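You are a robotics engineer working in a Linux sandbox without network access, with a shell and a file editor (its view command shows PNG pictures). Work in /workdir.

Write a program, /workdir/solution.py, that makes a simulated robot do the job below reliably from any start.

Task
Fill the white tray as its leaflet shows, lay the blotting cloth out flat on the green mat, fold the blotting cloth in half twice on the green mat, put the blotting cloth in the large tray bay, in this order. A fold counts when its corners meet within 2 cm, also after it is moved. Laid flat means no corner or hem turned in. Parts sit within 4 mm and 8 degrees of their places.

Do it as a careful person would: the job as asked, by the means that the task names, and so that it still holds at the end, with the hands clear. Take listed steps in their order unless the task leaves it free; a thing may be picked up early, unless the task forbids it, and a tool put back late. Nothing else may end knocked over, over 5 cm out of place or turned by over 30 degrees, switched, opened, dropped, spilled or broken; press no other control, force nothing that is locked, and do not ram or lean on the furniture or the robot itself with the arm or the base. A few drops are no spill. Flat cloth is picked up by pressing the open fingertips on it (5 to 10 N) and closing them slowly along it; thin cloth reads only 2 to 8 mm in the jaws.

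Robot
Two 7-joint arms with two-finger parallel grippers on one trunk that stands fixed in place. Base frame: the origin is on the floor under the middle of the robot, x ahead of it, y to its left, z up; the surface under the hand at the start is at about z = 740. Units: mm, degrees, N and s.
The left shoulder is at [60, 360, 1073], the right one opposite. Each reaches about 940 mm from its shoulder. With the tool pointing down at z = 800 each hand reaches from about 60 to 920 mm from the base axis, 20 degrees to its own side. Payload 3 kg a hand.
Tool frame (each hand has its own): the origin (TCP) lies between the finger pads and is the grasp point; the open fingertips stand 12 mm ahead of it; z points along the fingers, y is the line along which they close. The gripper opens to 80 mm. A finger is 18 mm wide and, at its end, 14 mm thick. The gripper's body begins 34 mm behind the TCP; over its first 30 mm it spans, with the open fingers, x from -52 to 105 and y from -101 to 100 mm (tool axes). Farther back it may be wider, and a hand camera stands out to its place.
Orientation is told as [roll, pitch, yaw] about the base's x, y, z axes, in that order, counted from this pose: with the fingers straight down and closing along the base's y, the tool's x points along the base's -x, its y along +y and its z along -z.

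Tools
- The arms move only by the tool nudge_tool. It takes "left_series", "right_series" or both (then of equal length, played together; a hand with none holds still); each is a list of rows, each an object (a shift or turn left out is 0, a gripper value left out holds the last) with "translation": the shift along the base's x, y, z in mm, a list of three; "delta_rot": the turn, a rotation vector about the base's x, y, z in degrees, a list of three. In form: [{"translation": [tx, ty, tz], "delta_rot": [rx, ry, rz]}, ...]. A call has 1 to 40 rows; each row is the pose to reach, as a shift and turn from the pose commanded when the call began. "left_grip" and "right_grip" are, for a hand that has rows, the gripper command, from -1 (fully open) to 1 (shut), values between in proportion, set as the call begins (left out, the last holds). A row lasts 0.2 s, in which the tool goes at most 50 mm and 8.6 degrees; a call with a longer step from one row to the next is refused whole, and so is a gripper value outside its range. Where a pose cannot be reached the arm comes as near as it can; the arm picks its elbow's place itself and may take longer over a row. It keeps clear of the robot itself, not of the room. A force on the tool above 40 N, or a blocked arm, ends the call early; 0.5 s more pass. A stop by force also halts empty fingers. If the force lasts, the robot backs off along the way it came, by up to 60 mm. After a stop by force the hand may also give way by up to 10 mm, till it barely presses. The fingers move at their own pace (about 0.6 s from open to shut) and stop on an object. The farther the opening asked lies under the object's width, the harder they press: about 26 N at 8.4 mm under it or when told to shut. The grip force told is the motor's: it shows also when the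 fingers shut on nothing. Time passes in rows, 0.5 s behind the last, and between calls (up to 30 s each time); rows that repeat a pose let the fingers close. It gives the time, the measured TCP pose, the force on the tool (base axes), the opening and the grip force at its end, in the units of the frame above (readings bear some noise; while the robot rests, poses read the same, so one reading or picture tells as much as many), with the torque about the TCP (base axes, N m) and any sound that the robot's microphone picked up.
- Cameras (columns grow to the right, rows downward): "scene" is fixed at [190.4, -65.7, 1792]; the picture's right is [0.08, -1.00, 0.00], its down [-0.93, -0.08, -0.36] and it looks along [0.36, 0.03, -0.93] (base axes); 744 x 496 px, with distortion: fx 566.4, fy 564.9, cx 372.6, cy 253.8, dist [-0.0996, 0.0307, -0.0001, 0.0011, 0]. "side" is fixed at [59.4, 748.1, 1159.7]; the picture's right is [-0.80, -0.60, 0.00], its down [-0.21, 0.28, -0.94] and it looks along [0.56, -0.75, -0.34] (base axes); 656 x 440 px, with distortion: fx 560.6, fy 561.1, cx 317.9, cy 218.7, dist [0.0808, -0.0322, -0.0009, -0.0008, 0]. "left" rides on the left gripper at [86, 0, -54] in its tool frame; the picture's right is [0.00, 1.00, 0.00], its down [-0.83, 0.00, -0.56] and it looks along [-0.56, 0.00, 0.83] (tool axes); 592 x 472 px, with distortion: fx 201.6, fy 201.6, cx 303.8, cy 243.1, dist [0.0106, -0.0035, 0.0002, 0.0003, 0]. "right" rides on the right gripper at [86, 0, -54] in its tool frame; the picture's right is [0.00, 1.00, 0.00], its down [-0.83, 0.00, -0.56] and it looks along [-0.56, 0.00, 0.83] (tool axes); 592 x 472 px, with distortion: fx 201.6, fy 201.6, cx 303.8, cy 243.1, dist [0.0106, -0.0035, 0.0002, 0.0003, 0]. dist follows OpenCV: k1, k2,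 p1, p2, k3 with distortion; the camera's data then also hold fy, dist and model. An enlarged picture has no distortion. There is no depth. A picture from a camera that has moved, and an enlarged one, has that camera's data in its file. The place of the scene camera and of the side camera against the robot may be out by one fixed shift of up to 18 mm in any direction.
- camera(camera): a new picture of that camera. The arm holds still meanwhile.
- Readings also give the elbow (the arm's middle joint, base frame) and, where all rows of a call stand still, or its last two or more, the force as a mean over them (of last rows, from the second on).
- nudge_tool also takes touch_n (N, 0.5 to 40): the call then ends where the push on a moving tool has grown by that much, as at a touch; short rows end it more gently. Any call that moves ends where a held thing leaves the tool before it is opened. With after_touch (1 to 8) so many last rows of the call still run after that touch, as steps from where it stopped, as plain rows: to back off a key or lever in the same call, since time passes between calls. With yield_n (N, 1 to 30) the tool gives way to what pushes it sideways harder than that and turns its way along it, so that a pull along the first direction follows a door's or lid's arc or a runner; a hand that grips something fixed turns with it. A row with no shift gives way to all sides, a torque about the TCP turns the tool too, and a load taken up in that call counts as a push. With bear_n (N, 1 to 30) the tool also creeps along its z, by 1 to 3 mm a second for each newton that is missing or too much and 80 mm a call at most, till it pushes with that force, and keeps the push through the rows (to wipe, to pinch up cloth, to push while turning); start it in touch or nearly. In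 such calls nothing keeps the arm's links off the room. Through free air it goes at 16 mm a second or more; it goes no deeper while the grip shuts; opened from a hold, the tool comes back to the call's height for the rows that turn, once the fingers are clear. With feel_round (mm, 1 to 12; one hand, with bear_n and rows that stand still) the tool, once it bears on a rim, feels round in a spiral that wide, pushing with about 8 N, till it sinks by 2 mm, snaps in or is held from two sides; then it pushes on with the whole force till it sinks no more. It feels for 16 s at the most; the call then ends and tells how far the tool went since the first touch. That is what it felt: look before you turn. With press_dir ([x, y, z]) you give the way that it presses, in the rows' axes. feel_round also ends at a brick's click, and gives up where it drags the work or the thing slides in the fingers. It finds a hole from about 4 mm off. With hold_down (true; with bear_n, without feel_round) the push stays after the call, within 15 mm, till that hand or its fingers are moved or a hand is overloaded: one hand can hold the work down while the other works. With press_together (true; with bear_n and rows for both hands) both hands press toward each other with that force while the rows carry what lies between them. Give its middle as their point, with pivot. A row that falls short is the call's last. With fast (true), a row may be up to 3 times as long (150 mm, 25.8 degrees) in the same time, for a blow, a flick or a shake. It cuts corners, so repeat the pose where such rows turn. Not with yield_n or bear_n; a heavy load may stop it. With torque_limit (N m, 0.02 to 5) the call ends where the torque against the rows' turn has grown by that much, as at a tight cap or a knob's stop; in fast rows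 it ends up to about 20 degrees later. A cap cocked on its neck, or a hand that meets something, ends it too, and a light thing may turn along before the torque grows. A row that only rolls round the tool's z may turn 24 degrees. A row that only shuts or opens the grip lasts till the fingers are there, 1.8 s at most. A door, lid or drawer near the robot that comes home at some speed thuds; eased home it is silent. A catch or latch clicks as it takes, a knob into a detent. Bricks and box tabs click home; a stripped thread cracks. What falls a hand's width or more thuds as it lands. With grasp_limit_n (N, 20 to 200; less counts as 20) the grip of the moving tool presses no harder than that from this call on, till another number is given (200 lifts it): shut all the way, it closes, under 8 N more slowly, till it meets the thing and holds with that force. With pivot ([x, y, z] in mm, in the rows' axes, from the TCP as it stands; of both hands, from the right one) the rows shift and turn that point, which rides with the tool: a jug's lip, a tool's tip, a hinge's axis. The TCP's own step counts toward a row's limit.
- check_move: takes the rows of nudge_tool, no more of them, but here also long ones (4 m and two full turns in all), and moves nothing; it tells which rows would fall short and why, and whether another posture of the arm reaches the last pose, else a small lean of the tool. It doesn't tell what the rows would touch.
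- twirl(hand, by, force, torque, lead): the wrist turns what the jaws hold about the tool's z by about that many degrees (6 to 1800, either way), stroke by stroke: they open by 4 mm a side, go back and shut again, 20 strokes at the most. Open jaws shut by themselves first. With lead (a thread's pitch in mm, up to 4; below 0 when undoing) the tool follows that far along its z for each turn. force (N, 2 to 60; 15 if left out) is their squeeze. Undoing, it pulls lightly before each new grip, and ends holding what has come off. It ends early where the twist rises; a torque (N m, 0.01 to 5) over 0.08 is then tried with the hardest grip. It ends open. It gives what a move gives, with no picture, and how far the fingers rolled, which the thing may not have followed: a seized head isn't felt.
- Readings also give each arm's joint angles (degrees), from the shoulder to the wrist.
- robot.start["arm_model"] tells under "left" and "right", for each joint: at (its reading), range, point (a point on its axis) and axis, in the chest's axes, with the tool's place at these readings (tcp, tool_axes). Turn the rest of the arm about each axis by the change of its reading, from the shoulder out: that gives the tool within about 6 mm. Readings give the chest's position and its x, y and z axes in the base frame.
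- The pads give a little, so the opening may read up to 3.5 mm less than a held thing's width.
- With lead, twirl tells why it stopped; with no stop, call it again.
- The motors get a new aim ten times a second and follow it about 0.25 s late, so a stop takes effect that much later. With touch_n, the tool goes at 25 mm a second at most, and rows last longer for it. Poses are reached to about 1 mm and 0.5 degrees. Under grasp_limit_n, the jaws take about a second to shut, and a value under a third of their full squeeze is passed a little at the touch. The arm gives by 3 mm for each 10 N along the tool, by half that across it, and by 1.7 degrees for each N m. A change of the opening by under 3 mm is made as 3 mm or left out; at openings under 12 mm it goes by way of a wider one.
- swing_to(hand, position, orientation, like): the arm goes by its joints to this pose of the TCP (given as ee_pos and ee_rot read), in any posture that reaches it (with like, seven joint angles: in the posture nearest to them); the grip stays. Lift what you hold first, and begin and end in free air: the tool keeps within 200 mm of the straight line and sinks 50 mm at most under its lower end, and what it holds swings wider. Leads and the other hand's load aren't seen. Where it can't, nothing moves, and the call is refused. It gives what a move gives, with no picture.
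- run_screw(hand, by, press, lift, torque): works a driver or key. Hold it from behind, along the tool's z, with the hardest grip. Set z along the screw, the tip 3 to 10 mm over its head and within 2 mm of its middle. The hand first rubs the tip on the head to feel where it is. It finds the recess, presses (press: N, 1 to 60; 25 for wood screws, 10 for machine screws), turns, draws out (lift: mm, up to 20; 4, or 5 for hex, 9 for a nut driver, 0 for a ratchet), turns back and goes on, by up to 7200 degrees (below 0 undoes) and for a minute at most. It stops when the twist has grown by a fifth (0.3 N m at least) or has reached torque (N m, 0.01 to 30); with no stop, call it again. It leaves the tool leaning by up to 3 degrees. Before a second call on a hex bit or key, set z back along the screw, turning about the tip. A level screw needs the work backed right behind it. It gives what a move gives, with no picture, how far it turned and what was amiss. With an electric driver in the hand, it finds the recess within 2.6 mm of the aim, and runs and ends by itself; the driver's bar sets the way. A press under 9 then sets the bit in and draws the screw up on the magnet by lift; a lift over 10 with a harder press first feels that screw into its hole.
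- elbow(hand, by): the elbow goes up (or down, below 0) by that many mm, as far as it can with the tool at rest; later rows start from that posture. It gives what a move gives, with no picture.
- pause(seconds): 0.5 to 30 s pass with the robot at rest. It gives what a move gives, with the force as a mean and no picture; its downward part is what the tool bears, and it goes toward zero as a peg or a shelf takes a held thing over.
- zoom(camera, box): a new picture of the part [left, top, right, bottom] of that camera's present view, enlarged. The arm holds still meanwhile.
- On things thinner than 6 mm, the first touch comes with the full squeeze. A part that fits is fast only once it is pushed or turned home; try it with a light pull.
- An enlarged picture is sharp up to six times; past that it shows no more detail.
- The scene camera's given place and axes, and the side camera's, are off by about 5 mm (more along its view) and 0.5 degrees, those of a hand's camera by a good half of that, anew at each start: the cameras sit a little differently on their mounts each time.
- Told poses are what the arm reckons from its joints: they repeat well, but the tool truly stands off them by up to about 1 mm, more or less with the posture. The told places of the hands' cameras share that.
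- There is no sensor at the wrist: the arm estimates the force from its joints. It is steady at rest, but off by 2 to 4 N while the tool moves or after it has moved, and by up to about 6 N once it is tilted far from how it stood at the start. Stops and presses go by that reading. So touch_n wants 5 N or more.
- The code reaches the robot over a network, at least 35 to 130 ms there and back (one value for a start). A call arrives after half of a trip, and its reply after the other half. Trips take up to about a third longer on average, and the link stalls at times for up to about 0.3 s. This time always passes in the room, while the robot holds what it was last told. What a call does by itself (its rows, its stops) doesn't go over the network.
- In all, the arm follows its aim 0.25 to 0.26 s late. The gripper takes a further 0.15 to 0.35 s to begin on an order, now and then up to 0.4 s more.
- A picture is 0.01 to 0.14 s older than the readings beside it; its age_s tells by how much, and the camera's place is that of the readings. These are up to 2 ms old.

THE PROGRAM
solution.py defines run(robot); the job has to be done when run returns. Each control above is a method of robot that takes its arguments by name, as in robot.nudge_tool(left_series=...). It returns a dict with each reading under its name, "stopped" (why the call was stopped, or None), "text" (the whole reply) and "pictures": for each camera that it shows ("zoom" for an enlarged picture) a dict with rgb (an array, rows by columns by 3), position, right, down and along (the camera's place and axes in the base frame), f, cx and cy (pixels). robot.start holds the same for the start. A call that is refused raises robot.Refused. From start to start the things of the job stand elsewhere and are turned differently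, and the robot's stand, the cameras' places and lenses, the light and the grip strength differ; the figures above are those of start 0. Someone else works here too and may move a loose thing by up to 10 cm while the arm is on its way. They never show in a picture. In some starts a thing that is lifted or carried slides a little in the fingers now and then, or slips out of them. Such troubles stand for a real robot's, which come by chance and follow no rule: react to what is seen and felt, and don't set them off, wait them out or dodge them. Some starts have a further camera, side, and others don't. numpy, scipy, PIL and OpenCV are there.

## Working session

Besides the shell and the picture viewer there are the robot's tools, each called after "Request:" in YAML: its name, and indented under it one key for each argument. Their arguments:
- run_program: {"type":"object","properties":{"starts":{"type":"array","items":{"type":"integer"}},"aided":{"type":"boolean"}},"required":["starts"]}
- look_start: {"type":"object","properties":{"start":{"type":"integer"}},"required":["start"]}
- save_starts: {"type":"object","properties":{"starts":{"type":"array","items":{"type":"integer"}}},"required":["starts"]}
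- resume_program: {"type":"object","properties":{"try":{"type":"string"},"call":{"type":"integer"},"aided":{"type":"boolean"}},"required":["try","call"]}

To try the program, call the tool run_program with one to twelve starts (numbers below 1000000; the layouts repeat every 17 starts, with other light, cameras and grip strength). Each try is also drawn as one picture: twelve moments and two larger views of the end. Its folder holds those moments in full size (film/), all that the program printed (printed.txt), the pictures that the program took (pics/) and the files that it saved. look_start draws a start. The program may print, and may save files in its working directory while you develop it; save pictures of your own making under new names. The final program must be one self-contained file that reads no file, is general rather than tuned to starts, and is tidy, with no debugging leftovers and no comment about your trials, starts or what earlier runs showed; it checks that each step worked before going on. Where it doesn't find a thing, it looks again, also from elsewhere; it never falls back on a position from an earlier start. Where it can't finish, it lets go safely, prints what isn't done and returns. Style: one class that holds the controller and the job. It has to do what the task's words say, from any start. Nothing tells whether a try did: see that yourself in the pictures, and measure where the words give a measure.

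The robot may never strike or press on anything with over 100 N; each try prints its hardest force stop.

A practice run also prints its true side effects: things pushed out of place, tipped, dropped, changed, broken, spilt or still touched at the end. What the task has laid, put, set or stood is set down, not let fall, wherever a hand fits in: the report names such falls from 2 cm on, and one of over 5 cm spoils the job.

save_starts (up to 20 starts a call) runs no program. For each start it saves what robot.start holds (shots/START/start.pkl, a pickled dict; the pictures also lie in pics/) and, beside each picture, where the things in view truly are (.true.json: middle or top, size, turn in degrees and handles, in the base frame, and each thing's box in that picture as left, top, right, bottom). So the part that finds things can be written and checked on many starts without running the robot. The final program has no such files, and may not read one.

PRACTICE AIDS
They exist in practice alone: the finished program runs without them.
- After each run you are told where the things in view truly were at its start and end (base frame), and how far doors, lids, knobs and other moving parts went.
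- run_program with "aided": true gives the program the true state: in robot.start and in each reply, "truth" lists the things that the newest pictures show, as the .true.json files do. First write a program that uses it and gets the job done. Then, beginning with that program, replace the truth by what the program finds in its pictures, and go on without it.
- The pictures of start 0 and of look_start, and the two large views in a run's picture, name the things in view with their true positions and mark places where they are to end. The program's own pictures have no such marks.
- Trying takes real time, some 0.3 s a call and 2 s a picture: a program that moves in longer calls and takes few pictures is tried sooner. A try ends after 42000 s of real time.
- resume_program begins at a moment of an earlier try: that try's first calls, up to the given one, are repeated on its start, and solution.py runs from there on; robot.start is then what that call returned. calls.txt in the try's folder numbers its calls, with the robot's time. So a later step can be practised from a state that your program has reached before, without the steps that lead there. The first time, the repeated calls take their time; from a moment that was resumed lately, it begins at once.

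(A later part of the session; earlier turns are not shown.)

```bash
cd /workdir; sed -n 1,330p dev/p5_cloth.py
```

```text
    # ---------------------------------------------------------------- holding cloth

    def tips(self, hand, point, yaw, opening=0.0, lean=(0.0, 0.0)):
        """The pose that puts the fingertips at a point, leaning outward if the reach demands it."""
        rot = self.leaned(hand, point + UP * TIP, yaw, lean, spare=8.0)[1]
        tcp = point - TIP * rot[:, 2]
        return tcp + UP * (point[2] - lowest((tcp, rot), opening)[0]), rot

    def level_tips(self, hand, point, yaw, opening):
        """As tips, but with both fingertips at one height: the hand leans only across its jaws."""
        for pitch in sorted(range(-30, 31, 2), key=abs):
            rot = tool_rot(yaw, pitch * toward(yaw)[:2])
            tcp = point - TIP * rot[:, 2]
            pose = tcp + UP * (point[2] - lowest((tcp, rot), opening)[0]), rot
            if self.spare_reach(hand, pose) > 4:
                break
        return pose

    def press(self, poses, depth):
        """Lower hands to their poses and by that depth beyond, so slowly at the end that they don't knock."""
        heights = np.linspace(8, -depth, int((8 + depth) / 2.5) + 2)
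        paths = {h: self.route(h, [(point + UP * 10, rot)], 8) + [(point + UP * z, rot) for z in heights]
                 for h, (point, rot) in poses.items()}
        if not self.play(paths) and any(self.pose(h)[0][2] > point[2] + 4 for h, (point, _) in poses.items()):
            raise Unfinished("something stopped the hands on their way down")

    def reach_cloth(self, poses, opening):
        """Bring open fingertips over their poses and see that the cloth is still there; returns the hands' views."""
        for hand, (point, rot) in poses.items():
            if not self.travel({hand: (point + UP * 24, rot)}, opening=opening):
                raise Unfinished("the hands did not get to the cloth")
        views = {hand: self.look(hand) for hand in poses}
        for view in views.values():
            self.check_cloth(view)
        return views

    def shut_on_cloth(self, hands):
        self.at_cloth = list(hands)
        self.grip(hands, 0)
        self.grip(hands, 0)
        if not self.holds_cloth(hands):
            raise Unfinished("the cloth was not caught")

    def line_grasp(self, right, left, inset=0.0):
        """Poses for both hands near the ends of a line across the cloth, or by that inset beside it."""
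        along = unit(left - right)
        inward = np.cross(UP, along) * inset
        return {"right": self.level_tips("right", right + inward + along * PINCH_SIDE, heading(along), PINCH),
                "left": self.level_tips("left", left + inward - along * PINCH_SIDE, heading(-along), PINCH)}

    def pinch(self, poses):
        """Pinch one layer of cloth with both hands."""
        self.press(poses, 3.5)
        self.shut_on_cloth(HANDS)

    def holds_cloth(self, hands):
        return all(self.width(hand) > 0.8 for hand in hands)

    def carry_cloth(self, steps):
        """Lead the hands through poses, step by step, and check that they still hold the cloth."""
        hands = list(steps[0])
        for _ in range(3):
            self.play({h: [step[h] for step in steps] for h in hands})
            if not self.holds_cloth(hands):
                raise Unfinished("the cloth left the fingers")
            gaps = [max(norm(self.pose(h)[0] - step[h][0]) for h in hands) for step in steps]
            if gaps[-1] < 8:
                return
            steps = steps[int(np.argmin(gaps)):]
            self.raise_elbows(hands)
        raise Unfinished("the arms could not follow the cloth's way")

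    def trailing(self, hand, point, yaw, opening=0.0, lean=(0.0, 0.0)):
        """As tips, but near the arm's own base the hand leans so that its wrist stays farther out."""
        out = (point - self.shoulder[hand])[:2]
        return self.tips(hand, point, yaw, opening, lean - unit(out) * np.clip(0.15 * (440 - norm(out)), 0, 34))

    def pair(self, middle, angle, span, lean=(0.0, 0.0), opening=0.0):
        """Both hands on a level line of that heading, the left one ahead, their cameras outward."""
        half = toward(angle) * span / 2
        return {"left": self.trailing("left", middle + half, angle + 180, opening),
                "right": self.trailing("right", middle - half, angle, opening, lean)}

    @staticmethod
    def laying_way(hang, drag, last):
        """Way (ahead, up) of the fingertips that lays down cloth hanging from them, its far end at 0.

        The end touches down earlier and is dragged to its place, which keeps its hem from turning in.
        """
        count = int((hang + drag) / 10)
        way = [(-drag - 20, hang + 48), (-drag - 16, hang + 34), (-drag - 9, hang + 21)]
        return way + [((hang + 4) * k - drag * (1 - k) ** 2, last + (hang + 12 - last) * (1 - k))
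                      for k in np.arange(count + 1) / count]

    # ---------------------------------------------------------------- laying the cloth out

    def cloth_place(self):
        """Middle of the flat cloth on the mat: at easy reach, and as far left as the tray allows."""
        mat = self.things["mat"]
        tray = local(mat, carry(self.things["tray"], SOLIDS["tray"]))
        left = np.clip(tray[:, 1].min() - 32, CLOTH + 8 - MAT_SIZE[1] / 2, MAT_SIZE[1] / 2 - 15)
        room = (MAT_SIZE[0] - CLOTH) / 2 - 14
        return carry(mat, [np.clip(485 - mat[0][0], -room, room - 24), left - CLOTH / 2, 0])

    def shortfall(self, edge, ahead, span):
        """By how much the hands must stop short of a line on the mat, so that the left one clears the tray."""
        points = carry(self.things["tray"], FULL_TRAY)
        for short in (0, 30, 50, 70):
            pose = self.pair(edge - ahead * short, heading(ahead) + 90, span)["left"]
            if clearance(pose, PINCH, points) > 5 and lowest(pose, PINCH)[1] > BENCH + 18:
                break
        return short

    def lay_out(self, right, left):
        """Lift the cloth by the edge between two corners and lay it on the mat, away from the robot."""
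        angle = heading(left - right)
        poses = self.line_grasp(right, left, PINCH / 2 + HEM)
        self.reach_cloth(poses, PINCH)
        self.pinch(poses)
        hang, span = CLOTH - PINCH - HEM, CLOTH - 2 * PINCH_SIDE + 2
        held = {h: at_height(carry(self.aim[h], [0, 0, TIP]), BENCH + 6) for h in HANDS}
        first_span, forward = norm(held["left"] - held["right"]), max(0.0, 510 - held["right"][0])
        lean, steps = np.array([5, 18]) * (angle < 45), []
        for k in ease(np.arange(1, 25) / 24):
            turned, width = angle + (90 - angle) * k, first_span + (span - first_span) * min(1, 3 * k)
            middle = held["right"] + toward(turned) * width / 2 + [forward * k, 0, (hang + 85) * k]
            steps.append(self.pair(middle, turned, width, lean * min(1, 6 * k, 2 - 2 * k)))
        self.carry_cloth(steps)
        self.raise_elbows()
        ahead, beside = self.things["mat"][1].T[:2]
        square, touch = heading(beside), self.cloth_place() - ahead * CLOTH / 2
        short = self.shortfall(touch + ahead * (hang + 4), ahead, span)
        touch = touch - ahead * short
        way = [touch + ahead * s + UP * z for s, z in self.laying_way(hang, min(100.0, touch[0] - 290), 11)]
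        over = at_height(way[0], middle[2])
        self.carry_cloth([self.pair(middle + (over - middle) * [k ** 2, k, k], 90 + (square - 90) * k, span)
                          for k in ease(np.arange(1, 25) / 24)])
        self.raise_elbows()
        self.carry_cloth([self.pair(point, square, span) for point in [(over + way[0]) / 2] + way])
        edge = touch + ahead * hang
        for opening in (0, 14, 28, 42):
            self.move(self.pair(edge - ahead * opening / 2 - UP * 2, square, span, opening=opening), 3.5, opening=opening)
        self.shift(HANDS, UP * 30, 10)
        self.park(["left"])
        for side, pull in ((1, 46), (-1, 28)):
            self.draw_hem(edge - ahead * 9 + beside * side * span / 2, ahead * pull + beside * side * 3, square, 0)

    def draw_hem(self, spot, by, yaw, opening):
        """Draw the cloth along with the right hand's fingertips on its hem."""
        self.travel({"right": self.tips("right", spot + UP * 28, yaw)}, BENCH + 60, opening=opening)
        self.press({"right": self.tips("right", spot, yaw)}, 2)
        self.move({"right": self.tips("right", spot + by - UP * 2, yaw)}, 5)
        self.shift(["right"], UP * 50, 15)

    def draw_onto_mat(self):
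        """Draw the laid cloth away from the robot until its near edge lies well on the mat."""
        mat = self.things["mat"]
        for _ in range(3):
            lack = -MAT_SIZE[0] / 2 - local(mat, self.see_cloth(self.cloth_place()))[:, 0].min()
            if lack < -6:
                return
            hem = self.edge_point(np.mean(self.corners(self.cloth), axis=0), mat[1][:, 0])
            self.draw_hem(hem - mat[1][:, 0] * 10, mat[1][:, 0] * (lack + 25), heading(mat[1][:, 0]), 80)

    # ---------------------------------------------------------------- folding

    @staticmethod
    def end_grasp(edge, along, tilt=END_TILT):
        """The pose that takes both layers at a strip's end: one finger on them, one on the mat beyond."""
        return edge + along * (END_PINCH / 2 - 4) + UP * TIP, tool_rot(heading(along) + 90, along[:2] * tilt)

    def strip_place(self, middle, beside):
        """Where the middle of the strip's open edge is to lie, so that a hand fits at its left end."""
        mat, ahead, points = self.things["mat"], np.cross(beside, UP), self.obstacles()
        nearest = max(410.0, mat[0][0] - MAT_SIZE[0] / 2 + 55)

        def cost(place):
            left, right = place + beside * (CLOTH / 2 + 4), place - beside * (CLOTH / 2 + 4)
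            gap = min(beyond_tray(self.things["tray"], line(left, left + ahead * CLOTH / 2)[:, :3]).min() - 3,
                      clearance(self.end_grasp(left + ahead * CLOTH / 2 * END_SHARE, -beside), END_PINCH, points))
            over = -MAT_SIZE[1] / 2 - local(mat, right)[1]
            return (5 * max(0, 6 - gap) + max(0, over + 25) * 0.3 + max(0, over + 8)
                    + 0.05 * abs((place - middle) @ beside) + 0.08 * abs(place[0] - nearest - 10))

        return min((middle + ahead * (x - middle[0]) + beside * y
                    for x in nearest + np.arange(-20, 51, 10) for y in range(-40, 31, 2)), key=cost)

    def fold_across(self):
        """First fold: both hands lift the cloth's middle line and lay it down away from the robot."""
        near_left, near_right, far_right, far_left = self.corners(self.cloth)
        left, right = (near_left + far_left) / 2, (near_right + far_right) / 2
        angle = heading(left - right)
        left, right = self.edge_point(left, toward(angle)), self.edge_point(right, -toward(angle))
        view = self.reach_cloth(self.line_grasp(right, left), PINCH)["right"]
        for corner, outward in ((near_right, toward(angle + 90)), (far_right, toward(angle - 90))):
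            right = right + outward * edge_shift(view, corner + toward(angle) * 12, outward) / 2
        self.pinch(self.line_grasp(right, left))
        middle, span = (left + right) / 2, norm(left - right) - 2 * PINCH_SIDE
        hang, (ahead, beside) = (CLOTH - PINCH) / 2, self.things["mat"][1].T[:2]
        place, square = self.strip_place(middle, beside), heading(beside)
        way = [place + ahead * s + UP * z for s, z in self.laying_way(hang, 20, 9) + [(hang + 10, 6)]]
        rise = way[0] - middle
        self.carry_cloth([self.pair(middle + rise * [k ** 3, k ** 3, k] + UP * 6 * (1 - k),
                                    angle + (square - angle) * k ** 3, span) for k in ease(np.arange(1, 15) / 14)]
                         + [self.pair(point, square, span) for point in way])
        self.grip(HANDS, 24, 3)
        self.move({h: [(self.aim[h][0] + ahead * s + UP * z, self.aim[h][1]) for s, z in ((18, 8), (30, 45))]
                   for h in HANDS}, 12)

    def load(self, hand):
        """Force and torque on a hand at rest."""
        self.play({hand: [self.aim[hand]] * 3})
        return np.r_[self.state[hand + "_wrist_force"], self.state[hand + "_ft_torque"]]

    def take_end(self, hand, edge, along):
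        """Take both layers at the strip's end: the finger on the mat pushes them against the other."""
        tilt = END_TILT
        self.reach_cloth({hand: self.end_grasp(edge, along)}, END_PINCH)
        for _ in range(4):
            point, rot = self.end_grasp(edge, along, tilt)
            self.move({hand: [(point + UP * 12, rot), (point + UP * 5, rot)]}, 6)
            free = self.load(hand)
            self.move({hand: (point - UP * 5, rot)}, 2.5)
            load = self.load(hand) - free
            lever = 1000 * np.cross(along, UP) @ load[3:] / max(load[2], 8.0)
            print('lv', round(lever), end=' ')
            if -18 < lever < 15:
                break
            tilt = np.clip(tilt + 0.015 * (lever + 2), 0.5, 2.4)
        self.play({hand: [(point - UP * 5 + along * (END_PINCH / 2 - 2) * k, rot) for k in (0.1, 0.45, 0.8, 1, 1, 1)]},
                  0, grasp_limit_n=40)
        self.shut_on_cloth([hand])

    def pinning(self, hand, pin, along, opening=0.0):
        """The pose in which one fingertip stays on a point while the other, a little raised, moves off along."""
        yaw = min(heading(along) + np.array([90, -90]), key=lambda yaw: abs(self.roll(hand, pin, yaw)))
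        rot = tool_rot(yaw, along[:2] * 4)
        return pin - TIP * rot[:, 2] + rot[:, 1] * np.sign(rot[:, 1] @ along) * opening / 2, rot

    def spread_jaws(self, hand, pin, along, widest):
        """Hold the cloth down with one finger while the other smooths it out."""
        self.press({hand: self.pinning(hand, pin, along)}, 0)
        for opening in range(16, widest + 1, 16):
            self.move({hand: self.pinning(hand, pin, along, opening)}, 4, opening=opening)
        self.shift([hand], UP * 50, 12)

    def fold_over(self):
        """Second fold: the right hand turns the strip's left end over like a page, onto its right end."""
        near_left, near_right, far_right, far_left = self.corners(self.cloth)
        along = unit(near_right + far_right - near_left - far_left)

        def ends(share):
            return (self.edge_point(near_left + (far_left - near_left) * share, -along),
                    self.edge_point(near_right + (far_right - near_right) * share, along))

        left, right = ends(END_SHARE)
        start, stop = END_PINCH - 6, norm(right - left) - END_PINCH + 4 + self.over
        radius = (stop - END_PINCH + 4) / 2 - 6
        way = [(start + 3, 14), (start + 18, 30), (start + 50, 62), (stop - radius - 20, radius - 4)]
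        way += [(stop - radius * (1 - np.sin(a)), max(12, radius * np.cos(a))) for a in np.radians(range(0, 91, 15))]
        self.take_end("right", left, along)
        self.sub('0')
        course = unit(right - left + np.cross(along, UP) * 5)
        goals = [self.tips("right", left + course * s + UP * z, heading(along) + 90) for s, z in way]
        self.carry_cloth([{"right": pose} for pose in self.route("right", goals, 10)])
        self.sub('lo')
        self.spread_jaws("right", left + course * stop + UP * 1.5, along, 64)
        self.sub('rel')
        for share in (0.68, 0.28):
            pin = ends(share)[1] - along * (END_PINCH + 44) + UP * 0.5
            self.move({"right": self.pinning("right", pin + UP * 50, along)}, 20, opening=0)
            self.spread_jaws("right", pin, along, 80)
            self.sub('un')

    # ---------------------------------------------------------------- putting the cloth away

    def way_into_bay(self, hand, yaw):
        """The heading at which to lay the packet in the bay, where it first touches, and where the hand ends."""
        tray, options = self.things["tray"], []
        bay, parts = carry(tray, [*BAY, TRAY_FLOOR]), self.obstacles("tray")
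        for angle in heading(tray[1][:, 0]) + np.array([45, 135, 225, 315]):
            touch, end = bay + toward(angle) * 100, bay - toward(angle) * (95 - CORNER_DEPTH)
            pose = self.tips(hand, end + UP * 6, angle)
            options.append((abs(wrap(angle - yaw)) + 10 * max(0, abs(self.roll(hand, end, angle)) - 130)
                            + 30 * norm(yaw_and_lean(pose[1])[1])
                            + 50 * max(0, 8 - clearance(pose, 64, parts)), angle, touch, end))
        return min(options, key=lambda option: option[0])[1:]

    def take_corner(self, hand):
        """Lift the packet by its open corner, where all four layers end; returns the way it points."""
        _, corner, _, opposite = self.corners(self.cloth)
        inward = unit(opposite - corner)
        yaw, spot = heading(inward), corner + inward * CORNER_DEPTH
        grasp = self.tips(hand, spot, yaw, 80, inward[:2] * CORNER_PITCH)
        self.reach_cloth({hand: grasp}, 80)
        for _ in range(4):
            self.move({hand: (grasp[0] + UP * 10, grasp[1])}, 8)
            self.grip([hand], 80)
            self.press({hand: grasp}, 0.8)
            if self.play({hand: [self.aim[hand]]}, 0, grasp_limit_n=40):
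                break
        self.shut_on_cloth([hand])
        self.sub('sh')
        self.carry_cloth([{hand: self.tips(hand, spot + inward * 80 * k * k + UP * (4 + (PACKET_HANG + 75) * k), yaw,
                                           0, inward[:2] * CORNER_PITCH)} for k in ease(np.arange(1, 17) / 16)])
        self.sub('up')
        return yaw

    def lay_packet(self, hand, angle, touch, end):
        """Lay the hanging packet down from the point where it first touches, and smooth the held corner."""
        lean = toward(angle)[:2] * CORNER_PITCH
        way = [touch + UP * (PACKET_HANG + z) for z in (65, 45, 28, 20)]
        way += [touch + (end - touch) * k + UP * (6 + (PACKET_HANG + 14) * (1 - k) ** 1.25) for k in np.arange(1, 21) / 20]
        self.carry_cloth([{hand: self.tips(hand, point, angle, 0, lean)} for point in way])
        self.sub('dn')
        self.grip([hand], 64, 4)
        self.shift([hand], UP * 45, 15)
        self.grip([hand], 0)
        self.sub('op')
        if self.mode == 'A':
            pin = end + toward(angle) * 30 + UP
            self.move({hand: self.pinning(hand, pin + UP * 50, -toward(angle))}, 20)
            self.spread_jaws(hand, pin, -toward(angle), 64)
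        else:
            for s in (16, -8):
                self.move({hand: self.tips(hand, end + toward(angle) * s + UP * 35, angle)}, 20, opening=0)
                self.press({hand: self.tips(hand, end + toward(angle) * s + UP * 3, angle)}, 0)
                self.grip([hand], 40, 3)
                self.shift([hand], UP * 35, 12)
```

```bash
cd /workdir; sed -n 330,400p dev/p5_cloth.py; cat dev/t_v6.py dev/t_all.py dev/t_log.py dev/t_rep.py; head -c 600 dev/t_key.py; head -c 800 dev/t_emb.py
```

```text
                self.shift([hand], UP * 35, 12)

    def put_away(self):
        """Carry the packet to the bay and lay it there."""
        hand = "right"
        yaw = self.take_corner(hand)
        for _ in range(3):
            angle, touch, end = self.way_into_bay(hand, yaw)
            over = self.tips(hand, at_height(touch, BENCH + PACKET_HANG + 79), angle, 0, toward(angle)[:2] * CORNER_PITCH)
            self.carry_cloth([{hand: pose} for pose in self.between(hand, self.aim[hand], over, ease(np.arange(1, 21) / 20))])
            if self.still_there(self.look(hand), "tray"):
                break
        self.lay_packet(hand, angle, touch, end)
    def sub(self,tag,hand='right'):
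        if tag in('0','lo','un','rel','dn','op'): return
        r=self.robot.camera(camera=hand); t={t['name']:t for t in r.get('truth',[])}.get('blotting cloth') or self.tr().get('blotting cloth')
        if t is None: return
        C=np.array(t['own_corners'],float)[self.order]
        p,r=self.pose(hand); L=(C-carry((p,r),[0,0,TIP]))@r*[1,1,-1]
        with open('sub.txt','a') as f: print(self.V,tag,np.round(L).astype(int).tolist(),round(lowest((p,r),0)[0]-BENCH,1),self.width(hand),self.state['right_wrist_force'],file=f)
        if tag=='up': print(self.V,str(np.round(L[:,::2]).astype(int).tolist()).replace(' ','')[1:-1],end=' ')
    def take_corner(self, hand):
        global CORNER_PITCH
        CORNER_PITCH,D,ADV={'a':(-12,.8,0),'b':(-3,1,0),'c':(-3,1,16),'d':(-12,.8,16),'e':(5,1,8)}[self.V]
        near_left, corner, far_right, opposite = self.corners(self.cloth)
        inward = unit(opposite - corner); yaw=heading(inward)
        view=self.reach_cloth({hand: self.tips(hand, corner + inward * CORNER_DEPTH, yaw, 80, inward[:2] * CORNER_PITCH)}, 80)[hand]
        a,b=toward(yaw-45),toward(yaw+45)
        corner=corner-a*edge_shift(view,corner+b*16,-a)-b*edge_shift(view,corner+a*16,-b)
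        spot=corner+inward*CORNER_DEPTH; grasp=self.tips(hand, spot, yaw, 80, inward[:2] * CORNER_PITCH)
        self.press({hand: grasp}, D); point,rot=grasp[0]-UP*D,grasp[1]; self.sub(80)
        for opening in (64,48,32,16):
            for _ in range(3):
                if self.move({hand:(point+inward*ADV*max(0,1-opening/70),rot)},3,opening=opening): break
            self.sub(opening)
        self.shut_on_cloth([hand]); self.sub('sh'); spot=spot+inward*ADV
        self.carry_cloth([{hand: self.tips(hand, spot + inward * 80 * k * k + UP * (4 + (PACKET_HANG + 75) * k), yaw,
                                           0, inward[:2] * CORNER_PITCH)} for k in ease(np.arange(1, 17) / 16)])
        self.sub('up')
        return yaw
    def again(self,by):
        c=self.corners(self.cloth); mid=np.mean(c,axis=0)+by; yaw=self.take_corner('right')
        touch,end=mid+toward(yaw)*100,mid-toward(yaw)*(95-CORNER_DEPTH)
        over=self.tips('right',at_height(touch,BENCH+PACKET_HANG+79),yaw,0,toward(yaw)[:2]*CORNER_PITCH)
        self.carry_cloth([{'right':p} for p in self.between('right',self.aim['right'],over,ease(np.arange(1,11)/10))])
        self.lay_packet('right',yaw,touch,end); self.see_cloth(self.cloth_place()); self.rep('again')
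    def run(self):
        import traceback
        i=[0,1,2,3,5,7,9,10,12,13,14,15].index(self.number()); self.over=-10; self.mode='A'
        Vs=['abc','bcd','cda','dab','eac','bde','ced','dce','aeb','bad','cbe','dca'][i]
        try:
            self.calibrate(); self.survey('tray','leaflet','rest',*PLACES); self.see_cloth()
            for self.stage,step in enumerate((self.spread_cloth,self.fold_across,self.fold_over,self.put_away)):
                if self.stage==3:
                    self.V=Vs[0]; self.again([25,15,0]); self.V=Vs[1]; self.again([0,0,0]); self.V=Vs[2]
                step(); self.see_cloth(carry(self.things["tray"], [*BAY, 0]) if self.stage == 3 else self.cloth_place()); self.rep(self.cloth_stage())
                if self.cloth_stage()==0 and self.stage<2: return
        except Exception as e:
            print(traceback.format_exc()[-400:] if not isinstance(e,Unfinished) else e)
    def rep(self,tag):
        import pickle
        t=self.tr().get('blotting cloth'); K=np.array(self.corners(self.cloth))
        I=lambda a:str(np.round(a).astype(int).tolist()).replace(' ','')
        self.kept=getattr(self,'kept',[])+[(tag,self.cloth,t)]; pickle.dump((self.kept,self.things,self.errors,self.white),open('kept.pkl','wb')); pickle.dump({k:getattr(self,k) for k in ('things','errors','white','overview','tray_home','filled')},open('job.pkl','wb'))
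        seen=I([norm(K[i]-K[(i+1)%4]) for i in range(4)])
        if t is None: return print('S',tag,seen)
        C=np.array(t['own_corners'],float); D=np.linalg.norm(C[:,None]-C,axis=2)
        if self.stage==0:
            print('S',tag,t['lies_open'],round(area(self.cloth)/270**2,3),I([corner_angle(self.cloth,c) for c in K]),'z',t['top_z'])
            self.order=[int(np.argmin(np.linalg.norm(C-K[i],axis=1))) for i in (2,1,0,3)]
        elif self.stage==1:
            C=C[self.order]; print('S',tag,I(C[1]-C[0]),I(C[2]-C[3]),seen)
        else:
            C=C[self.order]; print('S',tag,'GAP',round(D.max()),I(C[1:]-C[0]),seen,t['top_z'])
    def stage_log(self):
        s=self._cs(); self.rep(s); return s
    def play(self,paths,opening=None,**o):
        r=self._play(paths,opening,**o)
        if not r and 'touch_n' not in o:
            import inspect
            print('STOP',[f.function for f in inspect.stack()[1:5] if f.function not in('move','shift','w')],str(self.state['stopped'])[:40],self.state['time_s'])
        return r
    def run(self):
        import traceback
        self.log_parts()
        self._cs=self.cloth_stage; self.cloth_stage=self.stage_log
        try: self._run()
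        except Exception as e: print(traceback.format_exc()[-500:])
        self.end_parts()
    NM={'tray':'build-up tray','plate':'welled mixing plate','cup':'rinsing cup','brush':'build-up brush','rest':'wooden brush rest','cloth':'blotting cloth'}
    def tr(self):
        return {t['name']:t for t in self.robot.camera(camera='scene').get('truth',[])}
    def wrap_log(self,name,f):
        g=getattr(self,name)
        def w(*a,**k):
            r=g(*a,**k); m=f(r,*a,**k)
            if m: print(m)
            return r
        setattr(self,name,w)
    def log_parts(self):
        np.set_printoptions(suppress=True,precision=1)
        def err(t):
            T=self.tr().get(self.NM[t]); p=self.things[t]
            return None if T is None else (local(p,T['centre'])-[0,0,{'plate':7.5,'cup':25}.get(t,0)]).round(1).tolist()
        self.wrap_log('measure_brush',lambda r:(e:=err('brush')) and norm(e)>1.3 and f"mb {e}")
        self.wrap_log('rake',lambda r,t,*a:f"rake {t} {r}")
        self.wrap_log('plan',lambda r,t,p:f"plan {t} none" if r is None else t=='brush' and f"plan {r[0][0]} s{-(r[2][0]-[0,0,8])@r[2][1][:,0]:.0f} lean{yaw_and_lean(r[1][1])[1].round().tolist()}")
        def off(r,t):
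            p=chain(inverse(self.things['tray']),self.things[t])[0]-PLACES[t]
            return (1.5<norm(p[:2])<30) and f"off {t} {p.round(1).tolist()} err {err(t)}"
        self.wrap_log('misplaced',off)
    def end_parts(self):
        T=self.tr(); tr=T['build-up tray']; tr=placed(*tr['centre'][:2],tr['yaw'])
        print('END',[(local(tr,T[self.NM[k]]['centre'])-PLACES[k]-[0,0,{'plate':7.5,'cup':25}.get(k,0)]).round().astype(int).tolist() for k in PLACES if self.NM[k] in T],self.state['time_s'])
    def rep(self,tag):
        """truth of the cloth after see_cloth"""
        import pickle
        t=self.tr().get('blotting cloth'); C=np.array(t['own_corners'],float); D=np.linalg.norm(C[:,None]-C,axis=2); K=np.array(self.corners(self.cloth))
        self.kept=getattr(self,'kept',[])+[(tag,self.cloth,t)]; pickle.dump((self.kept,self.things,self.errors,self.white),open('kept.pkl','wb')); pickle.dump({k:getattr(self,k) for k in ('things','errors','white','overview','tray_home','filled')},open('job.pkl','wb'))
        I=lambda a:str(np.round(a).astype(int).tolist()).replace(' ','')
        seen=I([norm(K[i]-K[i-1]) for i in range(4)])
        if tag=='flat': print(tag,t['lies_open'],seen,round(area(self.cloth)/270**2,3),'z',t['top_z'])
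        elif tag=='strip': print(tag,I(C[0]-C[3]) if D[0,3]<D[0,1] else I(C[0]-C[1]),I(C[1]-C[2]) if D[0,3]<D[0,1] else I(C[3]-C[2]),seen)
        else: print(tag,round(D.max()),I(C-[*C.mean(0)[:2],BENCH]),seen,t['top_z'])
    def rep(self,tag):
        import pickle
        t=self.tr().get('blotting cloth'); K=np.array(self.corners(self.cloth))
        I=lambda a:str(np.round(a).astype(int).tolist()).replace(' ','')
        self.kept=getattr(self,'kept',[])+[(tag,self.cloth,t)]; pickle.dump((self.kept,self.things,self.errors,self.white),open('kept.pkl','wb')); pickle.dump({k:getattr(self,k) for k in ('things','errors','white','overview','tray_home','filled')},open('job.pkl','wb'))
        seen=I([norm(K[i]-K[(i+1)%4]) for i in range(4)])
        if t is None: return print('S',tag,seen)
        C=np.array(t['own_corners'],float); D=np.linalg.norm(C[:,None]-C,axis=2)
        if self.stage==0:
            print('S',tag,t['lies_open'],round(area(self.cloth)/270**2,3),I([corner_angle(self.cloth,c) for c in K]),'z',t['top_z'])
            self.order=[int(np.argmin(np.linalg.norm(C-K[i],axis=1))) for i in (2,1,0,3)]
        elif self.stage==1:
            C=C[self.order]; print('S',tag,I(C[1]-C[0]),I(C[2]-C[3]),seen)
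        else:
            C=C[self.order]; print('S',tag,'GAP',round(D.max()),I(C[1:]-C[0]),seen,t['top_z'])
    def stage_log(self):
        s=self._cs(); self.rep(s); return s
    def play(self,paths,opening=None,**o):
        r=self._play(paths,opening,**o)
        if not r and 'touch_n' not in o:
            import inspect
            print('STOP',[f.function for f in inspect.stack()[1:4] if f.function not in('move','shift','w','run','<module>')][:2],str(self.state['stopped'])[68:80] or self.state['stopped'],end=' ')
        return r
    def number(self):
        K={3: [513, 176, 1011, 484, -234, 1058], 8: [438, 296, 1016, 531, -174, 1058], 5: [598, 326, 1000, 521, -88, 998], 9: [516, 347, 1014, 587, -160, 1014], 2: [485, 308, 1066, 596, -225, 1064], 11: [582, 326, 1066, 572, -94, 1002], 13: [507, 349, 1013, 409, -35, 1060], 6: [446, 331, 1031, 652, -147, 976], 14: [591, 292, 1057, 556, -261, 1026], 7: [598, 268, 989, 533, -236, 981], 0: [544, 381, 1056, 526, -119, 1064], 10: [493, 222, 986, 516, -204, 1074], 15: [609, 269, 1075, 552, -308, 1020], 12: [391, 348, 1076, 635, -123, 1075], 16: [416, 336, 1062, 508, -79, 1014],    def restore(self):
        import pickle,base64,zlib
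        S=pickle.loads(zlib.decompress(base64.b64decode(b'eJy1mHlYU8caxkEIIoiACwJVEasWRBGsVuFCZhCUxVTF4oKyBQiETTAkKG4IJWxGgxqUReuGYq9eimxalXMCVKRy2QoVoaggi1XQUBQXQHPPSU5otZIc+zx3/iB8583M92a+mfllsk81bZKRkqR5Ckz2CEx4amxm0NbASAH+v0oYnS3g6W3lhEVEm3v7hbMY5mGcUHYQncWiRwt4471ZDL/wrZFsFsePLTgi4FEk7xTwxm71l77liGCVEldgr+wrSBSsE5isUl6lwhUw1XkUf3Z0BAPvMiZgmSA5Saqq8JRtBKtXr3YRY03yZ5USW+CbbK+/YtczpXeiOBht59jtoR4pXHTLalBslAgFmMwcy9TAszDHj+RYpZIgYE5Otnea+Uo8IBaLQO/qxQF+NFOUBd64DHcFI/uAIR6DL3+X6trrO8ZX9+ciRd68hsh3wVTnA27olf5cqrgPdyECeJ4EAU+VjX+ojyTkStLpPy0oP+OrEwdX+rzVXlAIhJJ5nanY5lh7kd1MLI3bvPkXvn5yAFUiGhEDma4kt/XJbI4NZdADQhlsOU4nN5q7aov2w9pd5pEVL+nwV+sYDhmnpwxo9a9FIsBdUh2dppwH0P1T61S+77IlYlSm97K+Pa1e3mU7NSIzvMmus2Rry46KxomPSj5wqspiRMqz2eSvOfBVXRKcs
```

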